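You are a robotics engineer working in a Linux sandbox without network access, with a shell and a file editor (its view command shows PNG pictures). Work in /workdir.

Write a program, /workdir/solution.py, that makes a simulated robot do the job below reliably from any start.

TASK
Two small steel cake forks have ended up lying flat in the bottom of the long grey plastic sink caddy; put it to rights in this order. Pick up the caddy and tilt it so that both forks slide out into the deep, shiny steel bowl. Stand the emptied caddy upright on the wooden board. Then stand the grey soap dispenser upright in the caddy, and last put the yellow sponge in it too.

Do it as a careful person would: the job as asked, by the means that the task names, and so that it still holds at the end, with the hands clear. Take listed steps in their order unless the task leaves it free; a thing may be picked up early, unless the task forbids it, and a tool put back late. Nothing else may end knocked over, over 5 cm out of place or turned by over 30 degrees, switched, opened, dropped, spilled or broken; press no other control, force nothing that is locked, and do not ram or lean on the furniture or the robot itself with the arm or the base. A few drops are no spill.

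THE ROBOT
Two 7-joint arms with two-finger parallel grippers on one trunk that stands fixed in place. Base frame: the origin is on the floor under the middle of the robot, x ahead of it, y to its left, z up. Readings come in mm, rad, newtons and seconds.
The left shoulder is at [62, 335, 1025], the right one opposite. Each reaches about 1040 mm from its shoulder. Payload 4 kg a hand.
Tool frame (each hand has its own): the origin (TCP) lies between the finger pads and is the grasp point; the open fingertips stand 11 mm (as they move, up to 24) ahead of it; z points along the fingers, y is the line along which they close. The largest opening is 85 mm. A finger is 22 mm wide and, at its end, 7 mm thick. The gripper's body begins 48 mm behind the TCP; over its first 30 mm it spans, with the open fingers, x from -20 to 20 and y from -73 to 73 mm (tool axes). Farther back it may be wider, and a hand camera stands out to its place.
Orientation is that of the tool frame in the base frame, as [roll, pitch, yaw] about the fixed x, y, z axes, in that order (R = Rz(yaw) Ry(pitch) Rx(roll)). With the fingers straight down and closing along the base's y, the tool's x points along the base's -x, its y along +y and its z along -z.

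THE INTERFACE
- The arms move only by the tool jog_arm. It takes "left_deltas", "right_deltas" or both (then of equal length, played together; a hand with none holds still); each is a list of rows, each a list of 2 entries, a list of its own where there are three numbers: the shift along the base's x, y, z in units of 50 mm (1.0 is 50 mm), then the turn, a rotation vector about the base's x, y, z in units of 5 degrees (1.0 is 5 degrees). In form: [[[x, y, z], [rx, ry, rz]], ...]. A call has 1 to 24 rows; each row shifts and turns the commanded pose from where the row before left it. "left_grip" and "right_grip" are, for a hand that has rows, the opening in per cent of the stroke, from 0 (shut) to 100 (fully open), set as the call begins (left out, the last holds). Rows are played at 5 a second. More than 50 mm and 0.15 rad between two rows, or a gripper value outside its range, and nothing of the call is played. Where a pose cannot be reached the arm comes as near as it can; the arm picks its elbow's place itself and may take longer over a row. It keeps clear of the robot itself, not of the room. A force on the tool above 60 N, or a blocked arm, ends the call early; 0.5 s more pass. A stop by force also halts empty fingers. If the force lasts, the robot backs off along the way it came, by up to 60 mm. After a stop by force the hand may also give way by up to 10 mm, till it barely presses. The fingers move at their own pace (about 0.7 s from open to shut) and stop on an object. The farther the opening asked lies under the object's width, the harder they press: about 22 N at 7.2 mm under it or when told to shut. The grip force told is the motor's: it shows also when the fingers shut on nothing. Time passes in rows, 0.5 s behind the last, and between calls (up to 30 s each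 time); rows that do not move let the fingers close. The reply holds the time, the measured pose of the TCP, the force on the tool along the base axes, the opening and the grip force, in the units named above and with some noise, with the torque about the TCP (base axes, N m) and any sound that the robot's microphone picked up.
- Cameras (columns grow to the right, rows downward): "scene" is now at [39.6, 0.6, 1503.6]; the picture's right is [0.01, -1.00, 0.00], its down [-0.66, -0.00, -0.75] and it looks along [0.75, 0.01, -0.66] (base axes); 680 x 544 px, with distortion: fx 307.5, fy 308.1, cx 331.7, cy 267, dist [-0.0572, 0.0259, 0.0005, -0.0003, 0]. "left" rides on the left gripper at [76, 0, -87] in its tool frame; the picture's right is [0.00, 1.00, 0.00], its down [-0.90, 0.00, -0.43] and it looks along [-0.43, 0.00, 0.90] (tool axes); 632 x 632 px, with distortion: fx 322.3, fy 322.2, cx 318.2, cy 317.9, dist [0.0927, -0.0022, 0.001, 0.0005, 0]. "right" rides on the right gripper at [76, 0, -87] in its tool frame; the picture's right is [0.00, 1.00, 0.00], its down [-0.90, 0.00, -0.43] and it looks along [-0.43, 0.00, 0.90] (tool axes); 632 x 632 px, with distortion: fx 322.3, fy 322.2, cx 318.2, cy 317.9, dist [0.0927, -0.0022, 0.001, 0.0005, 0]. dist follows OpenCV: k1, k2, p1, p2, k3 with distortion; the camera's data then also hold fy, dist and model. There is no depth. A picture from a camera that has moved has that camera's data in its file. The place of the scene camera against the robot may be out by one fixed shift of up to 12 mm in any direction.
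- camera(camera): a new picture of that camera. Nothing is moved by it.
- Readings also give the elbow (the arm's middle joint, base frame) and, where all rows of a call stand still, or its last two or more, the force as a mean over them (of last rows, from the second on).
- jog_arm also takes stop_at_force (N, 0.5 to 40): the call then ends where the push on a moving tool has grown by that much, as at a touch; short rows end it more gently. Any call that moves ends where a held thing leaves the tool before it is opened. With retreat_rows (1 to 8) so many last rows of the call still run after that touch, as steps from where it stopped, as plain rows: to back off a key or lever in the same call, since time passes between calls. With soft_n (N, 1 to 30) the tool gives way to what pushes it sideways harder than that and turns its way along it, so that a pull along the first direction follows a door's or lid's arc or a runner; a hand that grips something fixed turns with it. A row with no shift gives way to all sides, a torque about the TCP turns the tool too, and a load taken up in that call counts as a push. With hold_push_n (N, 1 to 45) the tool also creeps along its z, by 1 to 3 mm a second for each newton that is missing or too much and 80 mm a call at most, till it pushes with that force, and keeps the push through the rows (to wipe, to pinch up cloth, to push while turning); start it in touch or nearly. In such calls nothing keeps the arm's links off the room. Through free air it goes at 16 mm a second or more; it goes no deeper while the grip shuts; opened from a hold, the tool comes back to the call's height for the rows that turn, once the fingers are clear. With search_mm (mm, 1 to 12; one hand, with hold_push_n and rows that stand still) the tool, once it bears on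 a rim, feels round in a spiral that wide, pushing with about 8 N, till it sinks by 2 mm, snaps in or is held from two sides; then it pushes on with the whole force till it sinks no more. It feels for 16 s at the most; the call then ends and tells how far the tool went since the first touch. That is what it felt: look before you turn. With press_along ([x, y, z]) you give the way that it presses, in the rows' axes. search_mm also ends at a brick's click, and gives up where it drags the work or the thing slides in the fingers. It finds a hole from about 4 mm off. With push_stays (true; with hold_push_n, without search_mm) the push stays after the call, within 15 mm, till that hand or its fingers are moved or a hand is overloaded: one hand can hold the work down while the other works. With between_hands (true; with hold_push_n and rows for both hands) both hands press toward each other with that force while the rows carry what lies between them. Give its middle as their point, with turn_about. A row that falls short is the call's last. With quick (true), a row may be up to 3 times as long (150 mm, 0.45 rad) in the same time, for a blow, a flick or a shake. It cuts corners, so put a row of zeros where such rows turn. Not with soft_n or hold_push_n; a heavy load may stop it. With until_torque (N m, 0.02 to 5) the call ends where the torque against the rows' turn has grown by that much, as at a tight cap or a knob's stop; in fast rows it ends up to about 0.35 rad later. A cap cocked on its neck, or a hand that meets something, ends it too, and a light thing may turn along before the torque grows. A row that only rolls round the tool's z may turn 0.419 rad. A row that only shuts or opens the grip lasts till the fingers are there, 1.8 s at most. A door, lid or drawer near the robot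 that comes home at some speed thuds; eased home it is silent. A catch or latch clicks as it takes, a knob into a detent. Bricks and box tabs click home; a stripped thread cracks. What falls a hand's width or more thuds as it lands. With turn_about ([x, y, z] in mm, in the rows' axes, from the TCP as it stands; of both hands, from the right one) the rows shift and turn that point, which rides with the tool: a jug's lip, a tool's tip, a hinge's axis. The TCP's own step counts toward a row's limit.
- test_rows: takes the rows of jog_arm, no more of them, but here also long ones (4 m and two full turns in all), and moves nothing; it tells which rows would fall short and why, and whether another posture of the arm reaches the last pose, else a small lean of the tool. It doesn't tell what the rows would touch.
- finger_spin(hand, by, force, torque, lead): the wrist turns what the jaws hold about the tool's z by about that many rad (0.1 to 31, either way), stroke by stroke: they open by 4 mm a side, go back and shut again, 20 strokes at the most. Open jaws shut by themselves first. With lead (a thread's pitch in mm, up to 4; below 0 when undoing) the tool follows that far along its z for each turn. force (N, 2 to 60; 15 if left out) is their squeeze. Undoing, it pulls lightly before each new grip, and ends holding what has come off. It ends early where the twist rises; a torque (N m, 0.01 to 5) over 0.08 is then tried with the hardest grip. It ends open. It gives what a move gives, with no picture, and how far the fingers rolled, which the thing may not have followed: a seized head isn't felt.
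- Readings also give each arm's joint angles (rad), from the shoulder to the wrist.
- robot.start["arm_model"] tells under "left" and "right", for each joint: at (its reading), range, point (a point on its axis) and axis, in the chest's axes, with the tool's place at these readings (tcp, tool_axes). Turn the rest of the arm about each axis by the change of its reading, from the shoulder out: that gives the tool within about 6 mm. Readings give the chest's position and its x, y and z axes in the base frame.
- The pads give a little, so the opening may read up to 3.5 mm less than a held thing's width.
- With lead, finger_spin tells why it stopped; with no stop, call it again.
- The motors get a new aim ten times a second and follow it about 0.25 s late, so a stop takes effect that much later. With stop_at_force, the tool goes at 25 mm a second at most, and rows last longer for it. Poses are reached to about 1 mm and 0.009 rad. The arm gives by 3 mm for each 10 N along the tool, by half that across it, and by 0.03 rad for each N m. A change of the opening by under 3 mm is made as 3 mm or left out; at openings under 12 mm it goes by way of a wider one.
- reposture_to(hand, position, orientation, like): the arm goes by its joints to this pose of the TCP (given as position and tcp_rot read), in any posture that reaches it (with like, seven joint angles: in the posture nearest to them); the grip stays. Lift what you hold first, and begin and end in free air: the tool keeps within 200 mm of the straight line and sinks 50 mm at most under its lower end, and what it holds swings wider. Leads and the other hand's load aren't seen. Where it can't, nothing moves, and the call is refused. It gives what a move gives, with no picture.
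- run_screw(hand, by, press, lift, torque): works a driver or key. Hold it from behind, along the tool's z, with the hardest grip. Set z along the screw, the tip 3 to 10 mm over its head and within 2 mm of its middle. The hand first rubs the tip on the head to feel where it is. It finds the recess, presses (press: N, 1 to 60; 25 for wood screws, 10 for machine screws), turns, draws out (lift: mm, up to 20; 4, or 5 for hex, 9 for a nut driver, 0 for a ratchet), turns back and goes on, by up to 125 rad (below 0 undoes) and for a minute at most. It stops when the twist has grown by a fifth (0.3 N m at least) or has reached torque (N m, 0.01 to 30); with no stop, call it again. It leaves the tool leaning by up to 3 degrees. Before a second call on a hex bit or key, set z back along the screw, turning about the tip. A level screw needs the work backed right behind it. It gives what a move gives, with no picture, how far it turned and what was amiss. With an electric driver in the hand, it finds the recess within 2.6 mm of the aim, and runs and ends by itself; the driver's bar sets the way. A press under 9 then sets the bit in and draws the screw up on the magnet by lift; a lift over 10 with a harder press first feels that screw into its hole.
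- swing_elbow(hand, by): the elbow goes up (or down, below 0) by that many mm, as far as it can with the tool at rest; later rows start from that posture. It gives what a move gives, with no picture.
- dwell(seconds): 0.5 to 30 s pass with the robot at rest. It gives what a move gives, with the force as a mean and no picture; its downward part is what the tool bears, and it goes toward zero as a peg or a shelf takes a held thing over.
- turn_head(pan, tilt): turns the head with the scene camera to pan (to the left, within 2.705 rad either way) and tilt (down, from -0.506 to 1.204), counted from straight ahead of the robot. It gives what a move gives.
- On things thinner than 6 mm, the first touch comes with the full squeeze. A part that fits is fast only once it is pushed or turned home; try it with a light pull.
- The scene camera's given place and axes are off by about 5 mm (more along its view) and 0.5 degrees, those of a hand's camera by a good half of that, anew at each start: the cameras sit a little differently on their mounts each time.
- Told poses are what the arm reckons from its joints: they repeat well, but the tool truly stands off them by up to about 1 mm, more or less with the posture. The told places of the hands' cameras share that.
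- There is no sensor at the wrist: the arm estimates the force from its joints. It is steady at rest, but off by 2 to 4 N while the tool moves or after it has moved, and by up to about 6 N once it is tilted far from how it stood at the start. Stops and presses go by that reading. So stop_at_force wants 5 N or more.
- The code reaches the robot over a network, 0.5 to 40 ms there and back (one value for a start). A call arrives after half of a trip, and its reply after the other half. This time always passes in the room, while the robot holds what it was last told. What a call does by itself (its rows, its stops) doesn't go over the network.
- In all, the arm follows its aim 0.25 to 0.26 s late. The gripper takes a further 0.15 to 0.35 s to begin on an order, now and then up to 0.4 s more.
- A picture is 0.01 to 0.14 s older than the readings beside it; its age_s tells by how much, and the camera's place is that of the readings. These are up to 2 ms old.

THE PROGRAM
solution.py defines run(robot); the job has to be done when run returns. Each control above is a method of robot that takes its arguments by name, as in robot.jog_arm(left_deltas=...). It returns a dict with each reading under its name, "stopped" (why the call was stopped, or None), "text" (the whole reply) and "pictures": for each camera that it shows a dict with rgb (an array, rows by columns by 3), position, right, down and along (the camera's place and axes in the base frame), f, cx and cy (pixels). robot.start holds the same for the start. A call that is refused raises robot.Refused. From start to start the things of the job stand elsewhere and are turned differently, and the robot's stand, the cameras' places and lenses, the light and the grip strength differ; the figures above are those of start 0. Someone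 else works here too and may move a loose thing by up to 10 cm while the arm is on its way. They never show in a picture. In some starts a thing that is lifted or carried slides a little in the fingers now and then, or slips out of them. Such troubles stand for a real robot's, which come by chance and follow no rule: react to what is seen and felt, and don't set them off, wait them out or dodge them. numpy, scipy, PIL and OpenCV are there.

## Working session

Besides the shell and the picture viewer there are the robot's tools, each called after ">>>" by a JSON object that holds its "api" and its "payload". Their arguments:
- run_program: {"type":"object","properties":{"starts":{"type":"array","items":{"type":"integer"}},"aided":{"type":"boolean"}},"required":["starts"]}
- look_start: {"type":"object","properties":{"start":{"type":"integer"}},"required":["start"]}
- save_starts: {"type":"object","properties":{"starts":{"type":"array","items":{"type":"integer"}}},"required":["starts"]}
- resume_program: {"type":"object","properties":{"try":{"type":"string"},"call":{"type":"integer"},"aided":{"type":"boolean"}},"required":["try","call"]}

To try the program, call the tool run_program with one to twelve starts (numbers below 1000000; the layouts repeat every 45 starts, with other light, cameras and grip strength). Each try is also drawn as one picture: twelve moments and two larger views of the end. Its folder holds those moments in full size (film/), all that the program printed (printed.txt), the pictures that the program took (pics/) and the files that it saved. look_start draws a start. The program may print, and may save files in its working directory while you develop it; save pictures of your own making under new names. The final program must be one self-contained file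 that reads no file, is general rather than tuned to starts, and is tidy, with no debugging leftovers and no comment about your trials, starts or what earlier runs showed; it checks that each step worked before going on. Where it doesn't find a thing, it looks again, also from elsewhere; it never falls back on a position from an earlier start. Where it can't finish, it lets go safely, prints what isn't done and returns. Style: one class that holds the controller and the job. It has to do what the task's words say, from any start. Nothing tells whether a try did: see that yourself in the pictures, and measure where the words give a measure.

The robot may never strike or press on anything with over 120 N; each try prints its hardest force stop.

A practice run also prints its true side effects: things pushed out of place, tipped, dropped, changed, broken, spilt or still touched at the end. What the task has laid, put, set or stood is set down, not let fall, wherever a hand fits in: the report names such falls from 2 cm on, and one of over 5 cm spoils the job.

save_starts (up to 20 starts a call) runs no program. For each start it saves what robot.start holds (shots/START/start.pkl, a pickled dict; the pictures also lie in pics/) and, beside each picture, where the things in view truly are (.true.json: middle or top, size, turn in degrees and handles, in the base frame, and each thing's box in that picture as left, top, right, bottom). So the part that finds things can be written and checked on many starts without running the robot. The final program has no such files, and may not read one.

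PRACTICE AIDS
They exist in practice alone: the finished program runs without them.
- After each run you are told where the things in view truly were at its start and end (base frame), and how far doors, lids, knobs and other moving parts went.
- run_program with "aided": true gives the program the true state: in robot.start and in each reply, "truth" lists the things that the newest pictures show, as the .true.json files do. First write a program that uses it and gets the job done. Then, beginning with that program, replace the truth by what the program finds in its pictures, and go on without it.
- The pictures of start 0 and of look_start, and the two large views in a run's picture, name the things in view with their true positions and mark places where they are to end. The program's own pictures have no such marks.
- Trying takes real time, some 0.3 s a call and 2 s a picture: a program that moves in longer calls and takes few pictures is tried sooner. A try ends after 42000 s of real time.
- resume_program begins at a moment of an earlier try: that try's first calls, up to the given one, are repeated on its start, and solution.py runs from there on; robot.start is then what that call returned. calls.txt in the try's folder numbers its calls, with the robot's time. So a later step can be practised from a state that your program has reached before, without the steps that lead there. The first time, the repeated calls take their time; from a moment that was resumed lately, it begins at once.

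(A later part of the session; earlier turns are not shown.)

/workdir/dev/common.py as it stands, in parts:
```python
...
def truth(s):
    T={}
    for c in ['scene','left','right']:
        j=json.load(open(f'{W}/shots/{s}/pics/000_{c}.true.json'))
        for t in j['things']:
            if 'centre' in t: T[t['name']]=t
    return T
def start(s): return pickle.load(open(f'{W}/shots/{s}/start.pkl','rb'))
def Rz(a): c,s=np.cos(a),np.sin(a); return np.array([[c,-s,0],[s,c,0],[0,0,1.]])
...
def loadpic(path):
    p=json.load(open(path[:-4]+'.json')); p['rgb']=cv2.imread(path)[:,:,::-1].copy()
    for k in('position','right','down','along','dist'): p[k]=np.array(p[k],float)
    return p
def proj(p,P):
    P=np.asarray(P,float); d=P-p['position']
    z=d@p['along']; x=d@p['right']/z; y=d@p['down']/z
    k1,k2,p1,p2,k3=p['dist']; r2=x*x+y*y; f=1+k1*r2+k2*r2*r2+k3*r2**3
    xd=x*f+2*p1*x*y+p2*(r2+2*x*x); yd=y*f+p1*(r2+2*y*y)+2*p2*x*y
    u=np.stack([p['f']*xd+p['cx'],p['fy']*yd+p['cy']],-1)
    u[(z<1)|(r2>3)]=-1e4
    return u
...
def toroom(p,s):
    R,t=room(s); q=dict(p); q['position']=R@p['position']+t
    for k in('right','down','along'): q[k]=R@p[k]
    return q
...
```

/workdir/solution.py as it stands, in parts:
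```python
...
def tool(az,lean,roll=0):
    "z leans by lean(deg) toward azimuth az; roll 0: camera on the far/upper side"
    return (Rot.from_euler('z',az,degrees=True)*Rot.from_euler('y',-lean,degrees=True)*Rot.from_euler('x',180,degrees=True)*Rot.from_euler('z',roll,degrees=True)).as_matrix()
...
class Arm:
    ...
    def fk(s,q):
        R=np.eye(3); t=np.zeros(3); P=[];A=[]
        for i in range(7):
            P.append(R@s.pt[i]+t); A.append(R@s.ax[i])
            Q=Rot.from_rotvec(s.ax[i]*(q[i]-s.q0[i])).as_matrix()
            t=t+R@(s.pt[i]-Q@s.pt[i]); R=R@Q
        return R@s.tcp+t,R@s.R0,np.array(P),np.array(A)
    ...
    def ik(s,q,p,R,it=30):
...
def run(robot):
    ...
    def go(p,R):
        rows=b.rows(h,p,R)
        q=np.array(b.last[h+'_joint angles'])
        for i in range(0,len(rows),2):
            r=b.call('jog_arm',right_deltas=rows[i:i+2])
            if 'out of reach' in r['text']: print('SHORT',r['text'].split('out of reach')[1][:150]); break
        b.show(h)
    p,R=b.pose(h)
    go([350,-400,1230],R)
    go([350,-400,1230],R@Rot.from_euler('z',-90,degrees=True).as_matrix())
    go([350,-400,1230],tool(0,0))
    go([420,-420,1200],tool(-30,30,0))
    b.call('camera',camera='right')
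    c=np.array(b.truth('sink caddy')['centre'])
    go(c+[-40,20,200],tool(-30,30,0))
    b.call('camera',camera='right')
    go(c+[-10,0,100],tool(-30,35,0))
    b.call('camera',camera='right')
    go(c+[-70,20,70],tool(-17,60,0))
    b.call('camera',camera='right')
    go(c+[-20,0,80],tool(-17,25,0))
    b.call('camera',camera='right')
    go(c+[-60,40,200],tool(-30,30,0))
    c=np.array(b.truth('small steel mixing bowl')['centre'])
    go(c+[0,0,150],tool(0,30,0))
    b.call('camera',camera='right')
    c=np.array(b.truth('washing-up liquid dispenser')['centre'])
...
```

>>> {"api": "run_program", "payload": {"starts": [4], "aided": true}}

```text
start 4: the program ran to its end; ended at 13 s after 26 calls; force stops 0; side effects: none; picture: runs/004_start4/film.png
truly, at the start (base frame, mm): sink caddy middle [516.0, -615.0, 927.0], turned -107.0 degrees; small steel mixing bowl middle [517.0, -388.0, 956.0], turned 137.0 degrees; cake fork middle [529.0, -619.0, 907.0], turned -107.0 degrees; sandwich board middle [246.0, -617.0, 906.0], turned 175.0 degrees; washing-up liquid dispenser middle [868.0, -244.0, 963.0], turned -46.0 degrees; dish sponge middle [400.0, -720.0, 915.0]; hob spark button middle [505.0, 375.0, 964.0], slid to -0.0 (shut 0.0, open 3.0); front left hob knob middle [585.0, 375.0, 970.0], turned to 0.0 degrees (shut 0.0, open 160.0); blue dish cloth middle [524.0, 217.0, 916.0], its own corners [[437.0, 247.0, 901.0], [485.0, 147.0, 902.0], [604.0, 129.0, 901.0], [564.0, 329.0, 924.0]], 51% lying open; steel soup pot lid middle [605.0, 555.0, 1089.0], turned -90.0 degrees; back left hob knob middle [670.0, 375.0, 970.0], turned to 0.0 degrees (shut 0.0, open 160.0); steel soup pot middle [605.0, 555.0, 1027.0], turned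 -90.0 degrees; hob drawer middle [626.0, 379.0, 764.0], slid to 0.0 (shut 0.0, open 379.0)
truly, at the end (base frame, mm): sink caddy middle [516.0, -615.0, 927.0], turned -107.0 degrees; small steel mixing bowl middle [517.0, -388.0, 956.0], turned 137.0 degrees; cake fork middle [529.0, -619.0, 907.0], turned -107.0 degrees; cake fork middle [502.0, -611.0, 907.0], turned -107.0 degrees; sandwich board middle [246.0, -617.0, 906.0], turned 175.0 degrees; washing-up liquid dispenser middle [868.0, -244.0, 963.0], turned -46.0 degrees; sink caddy top [516.0, -615.0, 906.0], turned -107.0 degrees; dish sponge middle [400.0, -720.0, 915.0]; hob spark button middle [505.0, 375.0, 964.0], slid to -0.0 (shut 0.0, open 3.0); front left hob knob middle [585.0, 375.0, 970.0], turned to 0.0 degrees (shut 0.0, open 160.0); blue dish cloth middle [524.0, 217.0, 916.0], its own corners [[437.0, 247.0, 901.0], [485.0, 147.0, 902.0], [604.0, 129.0, 901.0], [564.0, 329.0, 924.0]], 51% lying open; steel soup pot lid middle [605.0, 555.0, 1089.0], turned -90.0 degrees; back left hob knob middle [670.0, 375.0, 970.0], turned to 0.0 degrees (shut 0.0, open 160.0); steel soup pot middle [605.0, 555.0, 1027.0], turned -90.0 degrees; serving spoon middle [730.0, -521.0, 1005.0], turned 119.0 degrees; hob drawer middle [626.0, 379.0, 764.0], slid to 0.0 (shut 0.0, open 379.0)
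truly, parts that move: hob spark button slides from 0 (shut) to 3 (open) mm: -0 at the start, -0 to -0 on the way, -0 at the end; front left hob knob turns from 0 (shut) to 160 (open) degrees: 0 at the start, 0 to 0 on the way, 0 at the end; back left hob knob turns from 0 (shut) to 160 (open) degrees: 0 at the start, 0 to 0 on the way, 0 at the end; hob drawer slides from 0 (shut) to 379 (open) mm: 0 at the start, 0 to 0 on the way, 0 at the end; front right hob knob turns from 0 (shut) to 160 (open) degrees: 0 at the start, 0 to 0 on the way, 0 at the end
joints allow a t
 right 6.8 [351.2, -398.5, 1223.8] [-3.13, 0.009, -2.679] q [1.775, -0.562, 1.035, 1.33, 0.56, 2.047, 3.07] el [112.9, -543.0, 1384.0] F [-0.1, -0.9, -0.9] w 85.3 None []
SHORT , approached as far as the arm can: row 1 (row 1: joint 6, 7 at its end (1 is at the shoulder); short by 15.0 mm and 0.105 rad)
right joints allow a t
 right 7.5 [351.8, -399.2, 1221.5] [-3.129, 0.01, -2.67] q [1.785, -0.576, 1.026, 1.337, 0.571, 2.051, 3.063] el [116.1, -548.0, 1381.0] F [-0.3, -0.3, 0.6] w 85.3 None []
SHORT , approached as far as the arm can: row 1 (row 1: joint 6, 7 at its end (1 is at the shoulder); short by 12.0 mm and 0.105 rad)
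right joints allow a t
 right 8.3 [352.6, -400.0, 1219.0] [-3.11, 0.007, -2.653] q [1.796, -0.586, 1.009, 1.353, 0.595, 2.053, 3.06] el [119.0, -551.1, 1378.0] F [-0.1, -0.6, 0.2] w 85.3 None []
SHORT , approached as far as the arm can: row 1 (row 1: joint 6, 7 at its end (1 is at the shoulder); short by 15.0 mm and 0.105 rad)
right joints allow a t
 right 9.0 [353.3, -400.7, 1217.0] [-3.11, 0.007, -2.644] q [1.798, -0.592, 1.009, 1.36, 0.599, 2.051, 3.065] el [120.0, -552.1, 1377.1] F [0.3, 0.4, -0.3] w 85.3 None []
SHORT , approached as far as the arm can: row 1 (row 1: joint 6, 7 at its end (1 is at the shoulder); short by 11.0 mm and 0.105 rad)
right joints allow a t
 right 9.7 [353.6, -401.6, 1214.9] [-3.105, 0.008, -2.629] q [1.81, -0.607, 0.993, 1.368, 0.616, 2.054, 3.058] el [123.9, -557.1, 1373.0] F [-1.4, -0.3, -0.7] w 85.3 None []
SHORT , approached as far as the arm can: row 1 (row 1: joint 6, 7 at its end (1 is at the shoulder); short by 7.0 mm and 0.105 rad)
right joints allow a tu
 right 10.4 [354.5, -400.9, 1212.8] [-3.096, 0.013, -2.611] q [1.81, -0.611, 0.984, 1.382, 0.623, 2.047, 3.065] el [124.0, -558.0, 1372.1] F [-0.1, -1.5, -0.9] w 85.3 None []
SHORT , approached as far as the arm can: row 1 (row 1: joint 6, 7 at its end (1 is at the shoulder); short by 8.0 mm and 0.07 rad)
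right joints allow a tur
 right 11.2 [361.1, -396.0, 1208.2] [-3.06, 0.005, -2.566] q [1.862, -0.625, 0.974, 1.405, 0.668, 2.051, 3.06] el [137.1, -558.9, 1369.2] F [-0.1, -0.1, 0.6] w 85.3 None []
SHORT , approached as far as the arm can: row 1 (row 1: joint 6, 7 at its end (1 is at the shoulder); short by 11.0 mm and 0.052 rad)
right joints allow a t
 right 11.9 [370.7, -391.8, 1202.0] [-3.028, -0.002, -2.52] q [1.918, -0.639, 0.976, 1.424, 0.712, 2.049, 3.061] el [152.0, -558.9, 1366.0] F [-0.5, -0.7, -0.7] w 85.3 None []
```

```bash
cd /workdir && sed -i "s/from_euler('z',-90,degrees=True)/from_euler('z',90,degrees=True)/" solution.py && cat > dev/fake.py <<'E'
import sys,pickle,numpy as np
sys.path.insert(0,'/workdir')
import solution as S
from common import truth
from scipy.spatial.transform import Rotation as Rot
class Fake:
    class Refused(Exception): pass
    def __init__(s,n):
        s.start=pickle.load(open(f'/workdir/shots/{n}/start.pkl','rb')); s.start['truth']=list(truth(n).values())
        s.st={k:v for k,v in s.start.items() if k!='pictures'}; s.arm={h:S.Arm(s.start,h) for h in('left','right')}
    def jog_arm(s,**k):
        s.st=dict(s.st); s.st['text']=''
        for h in s.arm:
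            a=s.arm[h]; q=np.array(s.st[h+'_joint angles']); p,R=a.fk(q)[:2]
            for d,w in k.get(h+'_deltas',[]):
                p=p+np.array(d)*50; R=Rot.from_rotvec(np.radians(w)*5).as_matrix()@R
                q,e=a.ik(q,p,R)
                if e>2e-3: s.st['text']='out of reach '+str(e); break
            p,R,P,_=a.fk(q)
            s.st[h+'_joint angles']=q.round(3).tolist(); s.st[h+'_position']=p.round(1).tolist(); s.st[h+'_tcp_rot']=Rot.from_matrix(R).as_euler('xyz').round(3).tolist(); s.st[h+'_elbow']=P[3].round().tolist()
        return s.st
    def __getattr__(s,n): return lambda **k: s.st
S.run(Fake(int(sys.argv[1])))
E
cd dev && python3 fake.py 4
```

```text
 right 0.0 [350.4, -399.5, 1230.3] [3.141, 0.002, 3.14] q [1.431, -0.257, 1.266, 1.298, 0.259, 1.91, 3.054] el [56.0, -431.0, 1433.0] F [0.0, 0.0, 0.0] w 85.3 None []
 right 0.0 [349.9, -400.0, 1230.0] [-3.141, -0.002, 1.567] q [1.002, -0.077, 1.148, 1.297, 0.072, 1.877, 1.734] el [54.0, -357.0, 1445.0] F [0.0, 0.0, 0.0] w 85.3 None []
 right 0.0 [349.5, -400.3, 1229.2] [-3.137, 0.002, -0.001] q [0.837, -0.054, 1.024, 1.297, 0.044, 1.875, 0.198] el [55.0, -348.0, 1445.0] F [0.0, 0.0, 0.0] w 85.3 None []
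 right 0.0 [420.4, -419.8, 1200.3] [-3.141, -0.525, -0.523] q [0.722, -0.275, 0.531, 1.69, 0.487, 1.293, -0.743] el [-19.0, -408.0, 1431.0] F [0.0, 0.0, 0.0] w 85.3 None []
 right 0.0 [475.9, -594.8, 1127.2] [-3.141, -0.523, -0.524] q [0.667, 0.176, 1.487, 1.69, -0.371, 0.946, 0.392] el [130.0, -290.0, 1438.0] F [0.0, 0.0, 0.0] w 85.3 None []
 right 0.0 [506.0, -615.2, 1027.1] [3.141, -0.611, -0.525] q [0.295, 0.3, 1.13, 1.931, -0.76, 0.581, 0.753] el [187.0, -301.0, 1425.0] F [0.0, 0.0, 0.0] w 85.3 None []
 right 0.0 [446.1, -594.4, 996.2] [3.139, -1.046, -0.292] q [-0.264, 0.275, 0.856, 2.5, -2.057, 0.939, 2.557] el [173.0, -368.0, 1428.0] F [0.0, 0.0, 0.0] w 85.3 None []
 right 0.0 [495.9, -615.2, 1007.2] [3.14, -0.436, -0.296] q [-0.003, 0.357, 0.905, 1.781, -0.68, 0.846, 0.915] el [212.0, -338.0, 1417.0] F [0.0, 0.0, 0.0] w 85.3 None []
 right 0.0 [456.1, -574.8, 1127.0] [3.141, -0.524, -0.522] q [0.594, -0.057, 1.128, 1.757, 0.05, 0.886, 0.004] el [50.0, -348.0, 1445.0] F [0.0, 0.0, 0.0] w 85.3 None []
 right 0.0 [516.8, -387.8, 1105.8] [-3.141, -0.523, 0.001] q [0.812, -0.036, 0.989, 1.821, -0.085, 0.827, 0.227] el [59.0, -343.0, 1445.0] F [0.0, 0.0, 0.0] w 85.3 None []
 right 0.0 [668.0, -244.1, 1112.8] [3.138, -1.222, 0.09] q [-0.282, 0.281, -0.57, 2.085, -0.501, -0.478, 0.535] el [167.0, -368.0, 1430.0] F [0.0, 0.0, 0.0] w 85.3 None []
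 right 0.0 [808.0, -244.1, 993.5] [3.139, -1.31, 0.09] q [-0.218, 0.82, -0.538, 1.814, -0.242, -0.788, 0.528] el [357.0, -402.0, 1314.0] F [0.0, 0.0, 0.0] w 85.3 None []
```

```bash
cd /workdir && python3 - <<'E'
s=open('solution.py').read()
s=s.replace("    go([350,-400,1230],R)\n","").replace("go(c+[-70,20,70],tool(-17,60,0))","go(c+[-20,0,70],tool(-17,50,0))")
open('solution.py','w').write(s)
E
```

```text
(no output)
```

>>> {"api": "run_program", "payload": {"starts": [4], "aided": true}}

```text
start 4: the program ran to its end; ended at 40 s after 49 calls; force stops 0; side effects: none; picture: runs/005_start4/film.png
truly, at the start (base frame, mm): sink caddy middle [516.0, -615.0, 927.0], turned -107.0 degrees; small steel mixing bowl middle [517.0, -388.0, 956.0], turned 137.0 degrees; cake fork middle [529.0, -619.0, 907.0], turned -107.0 degrees; sandwich board middle [246.0, -617.0, 906.0], turned 175.0 degrees; washing-up liquid dispenser middle [868.0, -244.0, 963.0], turned -46.0 degrees; dish sponge middle [400.0, -720.0, 915.0]; hob spark button middle [505.0, 375.0, 964.0], slid to -0.0 (shut 0.0, open 3.0); front left hob knob middle [585.0, 375.0, 970.0], turned to 0.0 degrees (shut 0.0, open 160.0); blue dish cloth middle [524.0, 217.0, 916.0], its own corners [[437.0, 247.0, 901.0], [485.0, 147.0, 902.0], [604.0, 129.0, 901.0], [564.0, 329.0, 924.0]], 51% lying open; steel soup pot lid middle [605.0, 555.0, 1089.0], turned -90.0 degrees; back left hob knob middle [670.0, 375.0, 970.0], turned to 0.0 degrees (shut 0.0, open 160.0); steel soup pot middle [605.0, 555.0, 1027.0], turned -90.0 degrees; hob drawer middle [626.0, 379.0, 764.0], slid to 0.0 (shut 0.0, open 379.0)
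truly, at the end (base frame, mm): sink caddy middle [516.0, -615.0, 927.0], turned -107.0 degrees; small steel mixing bowl middle [517.0, -388.0, 956.0], turned 137.0 degrees; cake fork middle [529.0, -619.0, 907.0], turned -107.0 degrees; sandwich board middle [246.0, -617.0, 906.0], turned 175.0 degrees; washing-up liquid dispenser middle [868.0, -244.0, 963.0], turned -46.0 degrees; dish sponge middle [400.0, -720.0, 915.0]; soap pump middle [857.0, -255.0, 1054.0], slid to -0.0 (shut 0.0, open 14.0); kitchen tap lever middle [844.0, -171.0, 967.0], turned to -0.0 degrees (shut 0.0, open 48.0); tap spout middle [804.0, -100.0, 1117.0], turned to 0.0 degrees (shut -35.0, open 50.0); hob spark button middle [505.0, 375.0, 964.0], slid to -0.0 (shut 0.0, open 3.0); front left hob knob middle [585.0, 375.0, 970.0], turned to 0.0 degrees (shut 0.0, open 160.0); serving spoon middle [773.0, -524.0, 1009.0], turned 34.0 degrees; blue dish cloth middle [524.0, 217.0, 916.0], its own corners [[437.0, 247.0, 901.0], [485.0, 147.0, 902.0], [604.0, 129.0, 901.0], [564.0, 329.0, 924.0]], 51% lying open; cutlery cup middle [750.0, -535.0, 967.0], turned -90.0 degrees; steel soup pot lid middle [605.0, 555.0, 1089.0], turned -90.0 degrees; back left hob knob middle [670.0, 375.0, 970.0], turned to 0.0 degrees (shut 0.0, open 160.0)
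truly, parts that move: hob spark button slides from 0 (shut) to 3 (open) mm: -0 at the start, -0 to -0 on the way, -0 at the end; front left hob knob turns from 0 (shut) to 160 (open) degrees: 0 at the start, 0 to 0 on the way, 0 at the end; back left hob knob turns from 0 (shut) to 160 (open) degrees: 0 at the start, 0 to 0 on the way, 0 at the end; hob drawer slides from 0 (shut) to 379 (open) mm: 0 at the start, 0 to 0 on the way, 0 at the end; soap pump slides from 0 (shut) to 14 (open) mm: -0 at the start, -0 to -0 on the way, -0 at the end; tap spout turns from -35 (shut) to 50 (open) degrees: 0 at the start, 0 to 0 on the way, 0 at the end; kitchen tap lever turns from 0 (shut) to 48 (open) degrees: -0 at the start, -0 to -0 on the way, -0 at the end
 right 6.9 [350.3, -400.1, 1230.6] [-3.14, 0.0, 1.571] q [0.881, -0.056, 1.059, 1.292, 0.051, 1.878, 1.763] el [55.2, -349.0, 1444.9] F [0.6, -0.2, 0.7] w 85.3 None []
 right 13.2 [350.7, -399.2, 1230.2] [3.138, 0.001, -0.005] q [0.719, -0.04, 0.915, 1.292, 0.037, 1.876, 0.201] el [56.2, -344.0, 1444.9] F [0.5, -0.7, -2.3] w 85.3 None []
 right 16.8 [419.9, -419.9, 1200.6] [-3.138, -0.523, -0.526] q [0.679, -0.269, 0.508, 1.689, 0.468, 1.285, -0.724] el [-21.0, -403.0, 1430.9] F [-0.7, 0.3, -0.9] w 85.3 None []
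 right 19.8 [475.0, -595.7, 1126.7] [3.141, -0.522, -0.522] q [0.572, 0.119, 1.323, 1.691, -0.267, 0.918, 0.304] el [111.9, -308.1, 1442.0] F [0.7, 0.1, -0.9] w 85.3 None []
 right 21.5 [506.5, -614.6, 1026.8] [3.138, -0.613, -0.518] q [0.23, 0.271, 1.026, 1.932, -0.688, 0.543, 0.691] el [177.1, -310.8, 1429.0] F [1.6, 0.9, 0.0] w 85.3 None []
 right 24.2 [496.1, -614.5, 997.4] [-3.142, -0.871, -0.298] q [-0.408, 0.236, 0.469, 2.217, -1.768, 0.508, 2.1] el [150.0, -376.0, 1433.3] F [2.0, 1.1, 0.2] w 85.3 None []
 right 26.6 [496.1, -615.5, 1007.4] [3.141, -0.441, -0.3] q [-0.047, 0.34, 0.84, 1.784, -0.649, 0.824, 0.887] el [205.0, -344.1, 1420.1] F [2.4, -0.5, -0.4] w 85.3 None []
 right 28.6 [455.7, -574.6, 1126.4] [-3.138, -0.52, -0.524] q [0.459, -0.038, 1.014, 1.754, 0.014, 0.888, 0.035] el [54.2, -342.0, 1445.0] F [1.5, -0.2, -0.2] w 85.3 None []
 right 31.3 [518.2, -388.1, 1106.1] [3.138, -0.524, 0.0] q [0.618, -0.021, 0.803, 1.815, -0.103, 0.827, 0.237] el [61.0, -338.0, 1446.0] F [1.6, -0.1, -1.2] w 85.3 None []
 right 35.9 [667.8, -244.8, 1113.9] [3.136, -1.22, 0.091] q [-0.178, 0.258, -0.436, 2.086, -0.442, -0.452, 0.452] el [162.0, -355.1, 1431.9] F [1.7, 1.4, 1.9] w 85.3 None []
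 right 38.6 [807.6, -243.9, 992.2] [3.14, -1.313, 0.092] q [-0.141, 0.791, -0.408, 1.82, -0.185, -0.773, 0.396] el [353.9, -378.0, 1321.9] F [0.7, 0.1, 1.8] w 85.3 None []
```

```bash
cd /workdir && cat > dev/mont.py <<'E'
import sys,cv2,glob,numpy as np
# mont.py cols scale files...
cols=int(sys.argv[1]); sc=float(sys.argv[2]); fs=sys.argv[3:]
ims=[]
for f in fs:
    i=cv2.imread(f); c=np.zeros((632,680,3),np.uint8) if any('scene' in g for g in fs) else np.zeros((632,632,3),np.uint8)
    if i.shape[0]>632 or i.shape[1]>c.shape[1]:
        k=min(632/i.shape[0],c.shape[1]/i.shape[1]); i=cv2.resize(i,None,fx=k,fy=k)
    c[:i.shape[0],:i.shape[1]]=i
    c=cv2.resize(c,None,fx=sc,fy=sc,interpolation=cv2.INTER_AREA); cv2.putText(c,f.split('/')[-1][:-4],(4,14),0,.45,(0,255,255)); ims.append(c)
while len(ims)%cols: ims.append(ims[0]*0)
cv2.imwrite('/workdir/pics/z.png',np.vstack([np.hstack(ims[i:i+cols]) for i in range(0,len(ims),cols)]))
E
ls runs/005_start4/pics/*.png; python3 dev/mont.py 3 1 $(ls runs/005_start4/pics/*right.png | tail -6)
```

```text
runs/005_start4/pics/000_left.png
runs/005_start4/pics/000_right.png
runs/005_start4/pics/000_scene.png
runs/005_start4/pics/022_right.png
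runs/005_start4/pics/026_right.png
runs/005_start4/pics/030_right.png
runs/005_start4/pics/033_right.png
runs/005_start4/pics/037_right.png
runs/005_start4/pics/043_right.png
runs/005_start4/pics/048_right.png
runs/005_start4/pics/053_right.png
runs/005_start4/pics/054_scene.png
runs/005_start4/pics/056_scene.png
```

View /workdir/pics/z.png

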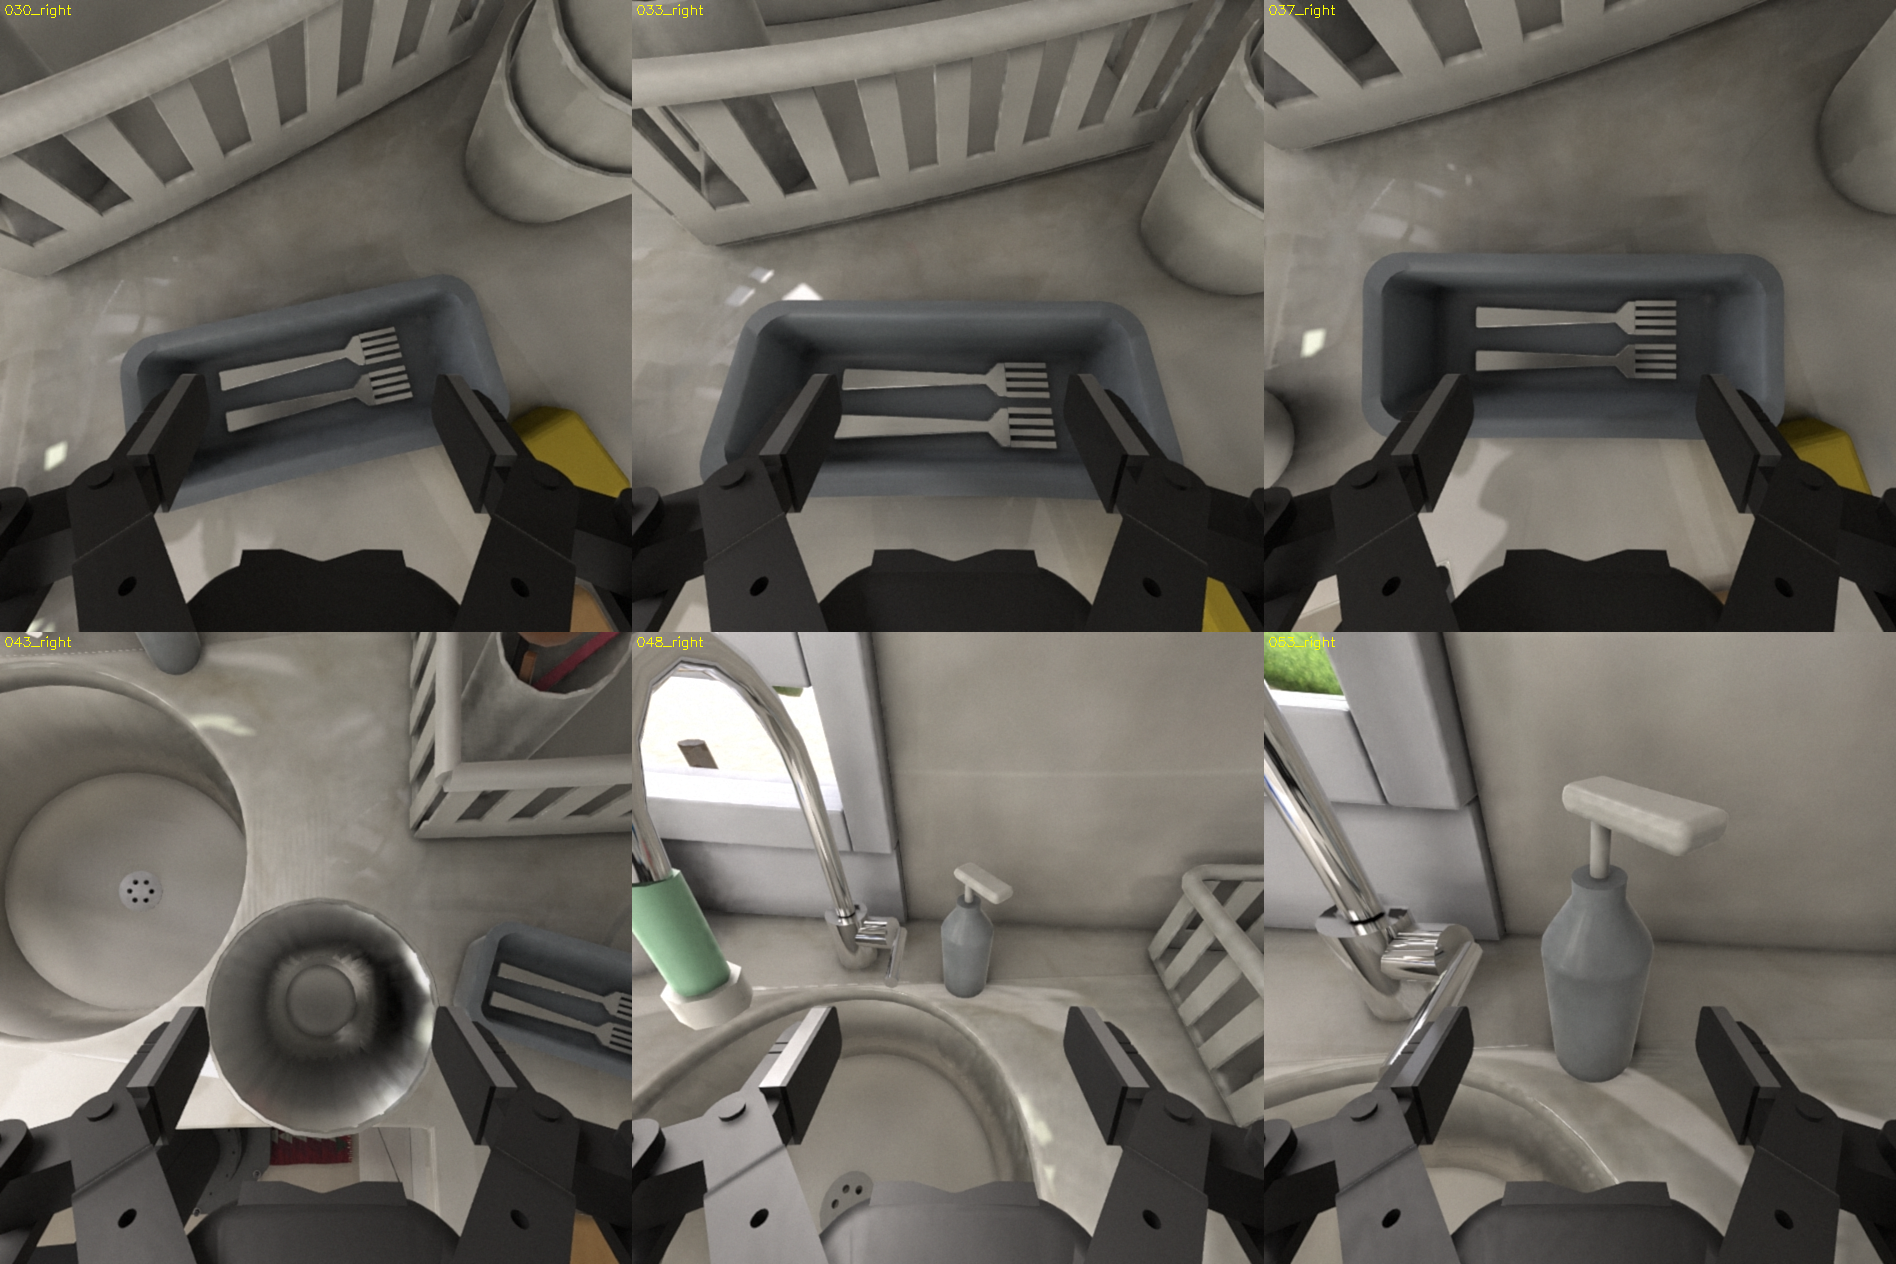

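```bash
cd /workdir/dev && cat > meas.py <<'E'
from common import *
D=W+'/runs/005_start4/pics/'
def rect(f,fn,A,Bv,step):
    p=loadpic(D+f); k=3
    a,b=np.meshgrid(np.arange(A[0],A[1],1/k),np.arange(Bv[1],Bv[0],-1/k))
    u=proj(p,fn(a,b)).astype(np.float32)
    im=cv2.remap(p['rgb'],u[...,0],u[...,1],cv2.INTER_CUBIC)[:,:,::-1].copy()
    im=np.clip(im*1.4,0,255).astype(np.uint8)
    for x in range(A[0],A[1],step):
        cv2.line(im,((x-A[0])*k,0),((x-A[0])*k,8),(0,0,255)); 
        if x%20==0: cv2.putText(im,str(x),((x-A[0])*k-8,20),0,.35,(0,255,255))
        for y in range(Bv[0],Bv[1],step): cv2.circle(im,((x-A[0])*k,(Bv[1]-y)*k),1,(0,0,255),-1)
    for y in range(Bv[0],Bv[1],20): cv2.putText(im,str(y),(0,(Bv[1]-y)*k+4),0,.35,(0,255,255))
    return im
R=Rz(np.radians(-107)); c=np.array([516,-615,0])
cad=lambda z:(lambda a,b:np.stack([a,b,a*0+z],-1)@R.T+c)
a=rect('037_right.png',cad(955),(-120,120),(-60,60),10)
b=rect('037_right.png',cad(906),(-120,120),(-60,60),10)
e=rect('056_scene.png',lambda a,b:np.stack([a,a*0-35,b+900],-1)@R.T+c,(-120,120),(-20,100),10)
d=rect('053_right.png',lambda a,b:np.stack([868+a*.09,-244-a,900+b],-1),(-60,60),(-20,180),10)
f=rect('043_right.png',lambda a,b:np.stack([517+b,-388-a,a*0+1011],-1),(-80,80),(-80,80),10)
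r=np.zeros((1080,480,3),np.uint8); r[:600,:360]=d; r[600:]=f
cv2.imwrite(W+'/pics/z.png',np.hstack([np.vstack([a,b,e]),r]))
E
python3 meas.py
```

```text
(no output)
```

View /workdir/pics/z.png

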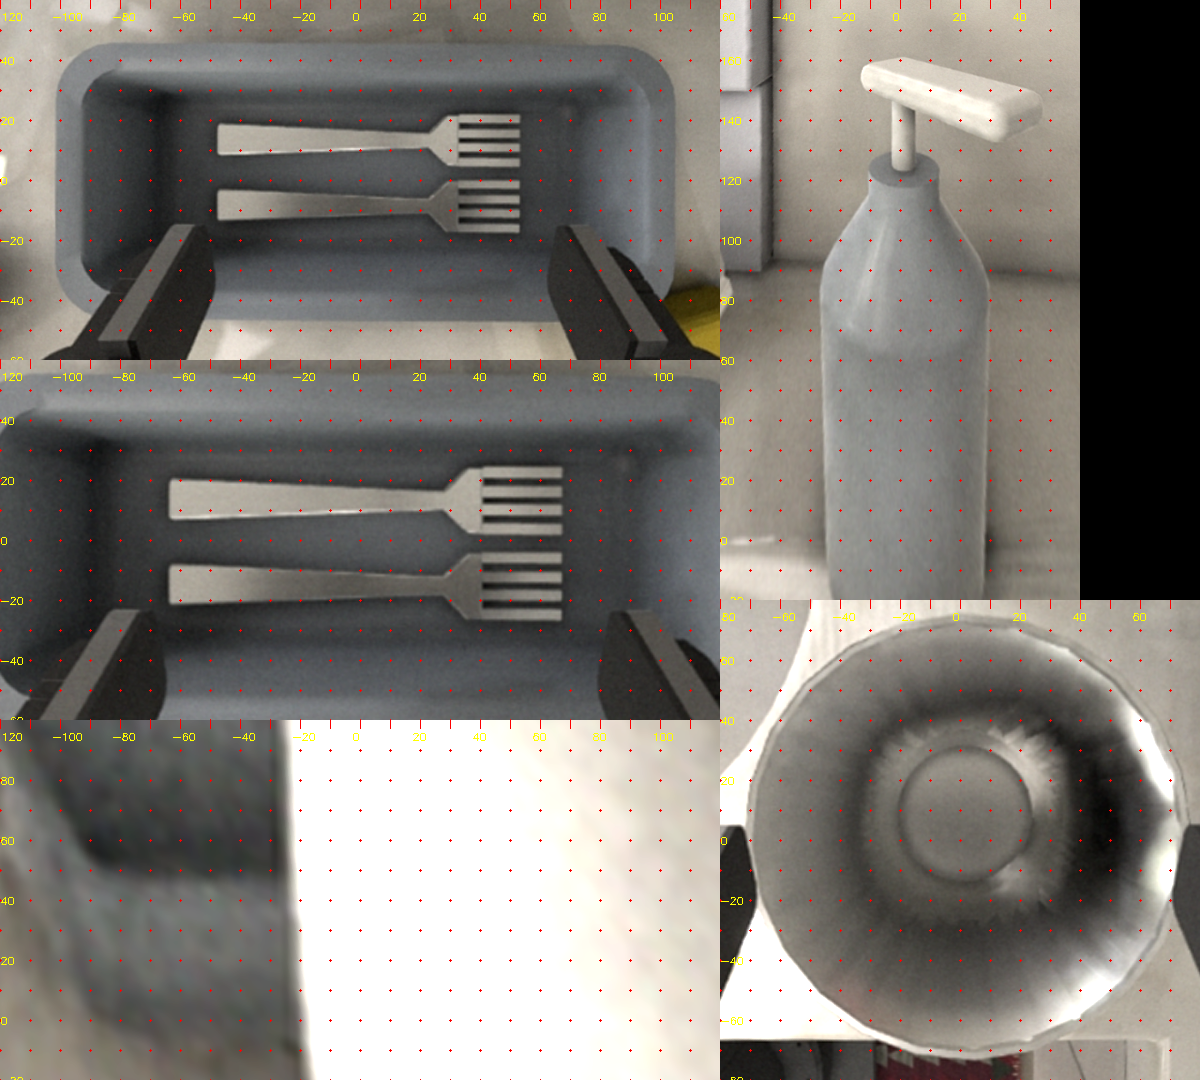

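```bash
cd /workdir/dev && which gcc cc g++ clang; cat > overlay.py <<'E'
from common import *
D=W+'/runs/005_start4/pics/'
BOX={'rack':(715,1010,-850,-478,900,1015),'stack':(590,715,-915,-790,900,1030),'glasses':(175,425,-950,-785,900,1050),
'spout':(745,970,-125,-75,1030,1250),'tapbase':(915,975,-185,-75,900,1030),'lever':(850,950,-185,-160,945,990),
'jug':(-150,130,-1000,-720,900,1120),'shelf':(-100,800,-1100,-920,1110,1390),'cab1':(750,1030,-1100,-180,1380,1700),'cab2':(-300,1030,-1100,-790,1380,1700),
'counter1':(450,1030,-1060,500,899,900),'counter2':(-300,1030,-1060,-475,899,900)}
def draw(p):
    im=p['rgb'][:,:,::-1].copy()
    for k,(n,b) in enumerate(BOX.items()):
        C=np.array([[x,y,z] for x in b[:2] for y in b[2:4] for z in b[4:]],float)
        col=[(0,0,255),(0,255,0),(255,0,0),(0,255,255),(255,0,255),(255,255,0)][k%6]
        for i in range(8):
            for j in range(i):
                if bin(i^j).count('1')==1:
                    u=proj(p,np.linspace(C[i],C[j],40))
                    for a,c in zip(u[:-1],u[1:]):
                        if min(a.min(),c.min())>-500: cv2.line(im,tuple(a.astype(int)),tuple(c.astype(int)),col,1)
    o=np.zeros((632,680,3),np.uint8); o[:im.shape[0],:im.shape[1]]=im; return o
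ps=[toroom(loadpic(D+f),4) for f in('022_right.png','026_right.png','048_right.png','053_right.png')]+[toroom(start(0)['pictures']['scene'],0),toroom(start(34)['pictures']['scene'],34)]
o=[draw(p) for p in ps]
cv2.imwrite(W+'/pics/z.png',np.vstack([np.hstack(o[:3]),np.hstack(o[3:])]))
E
python3 overlay.py
```

```text
which: no gcc in (/usr/local/sbin:/usr/local/bin:/usr/sbin:/usr/bin:/sbin:/bin)
which: no cc in (/usr/local/sbin:/usr/local/bin:/usr/sbin:/usr/bin:/sbin:/bin)
which: no g++ in (/usr/local/sbin:/usr/local/bin:/usr/sbin:/usr/bin:/sbin:/bin)
which: no clang in (/usr/local/sbin:/usr/local/bin:/usr/sbin:/usr/bin:/sbin:/bin)
```

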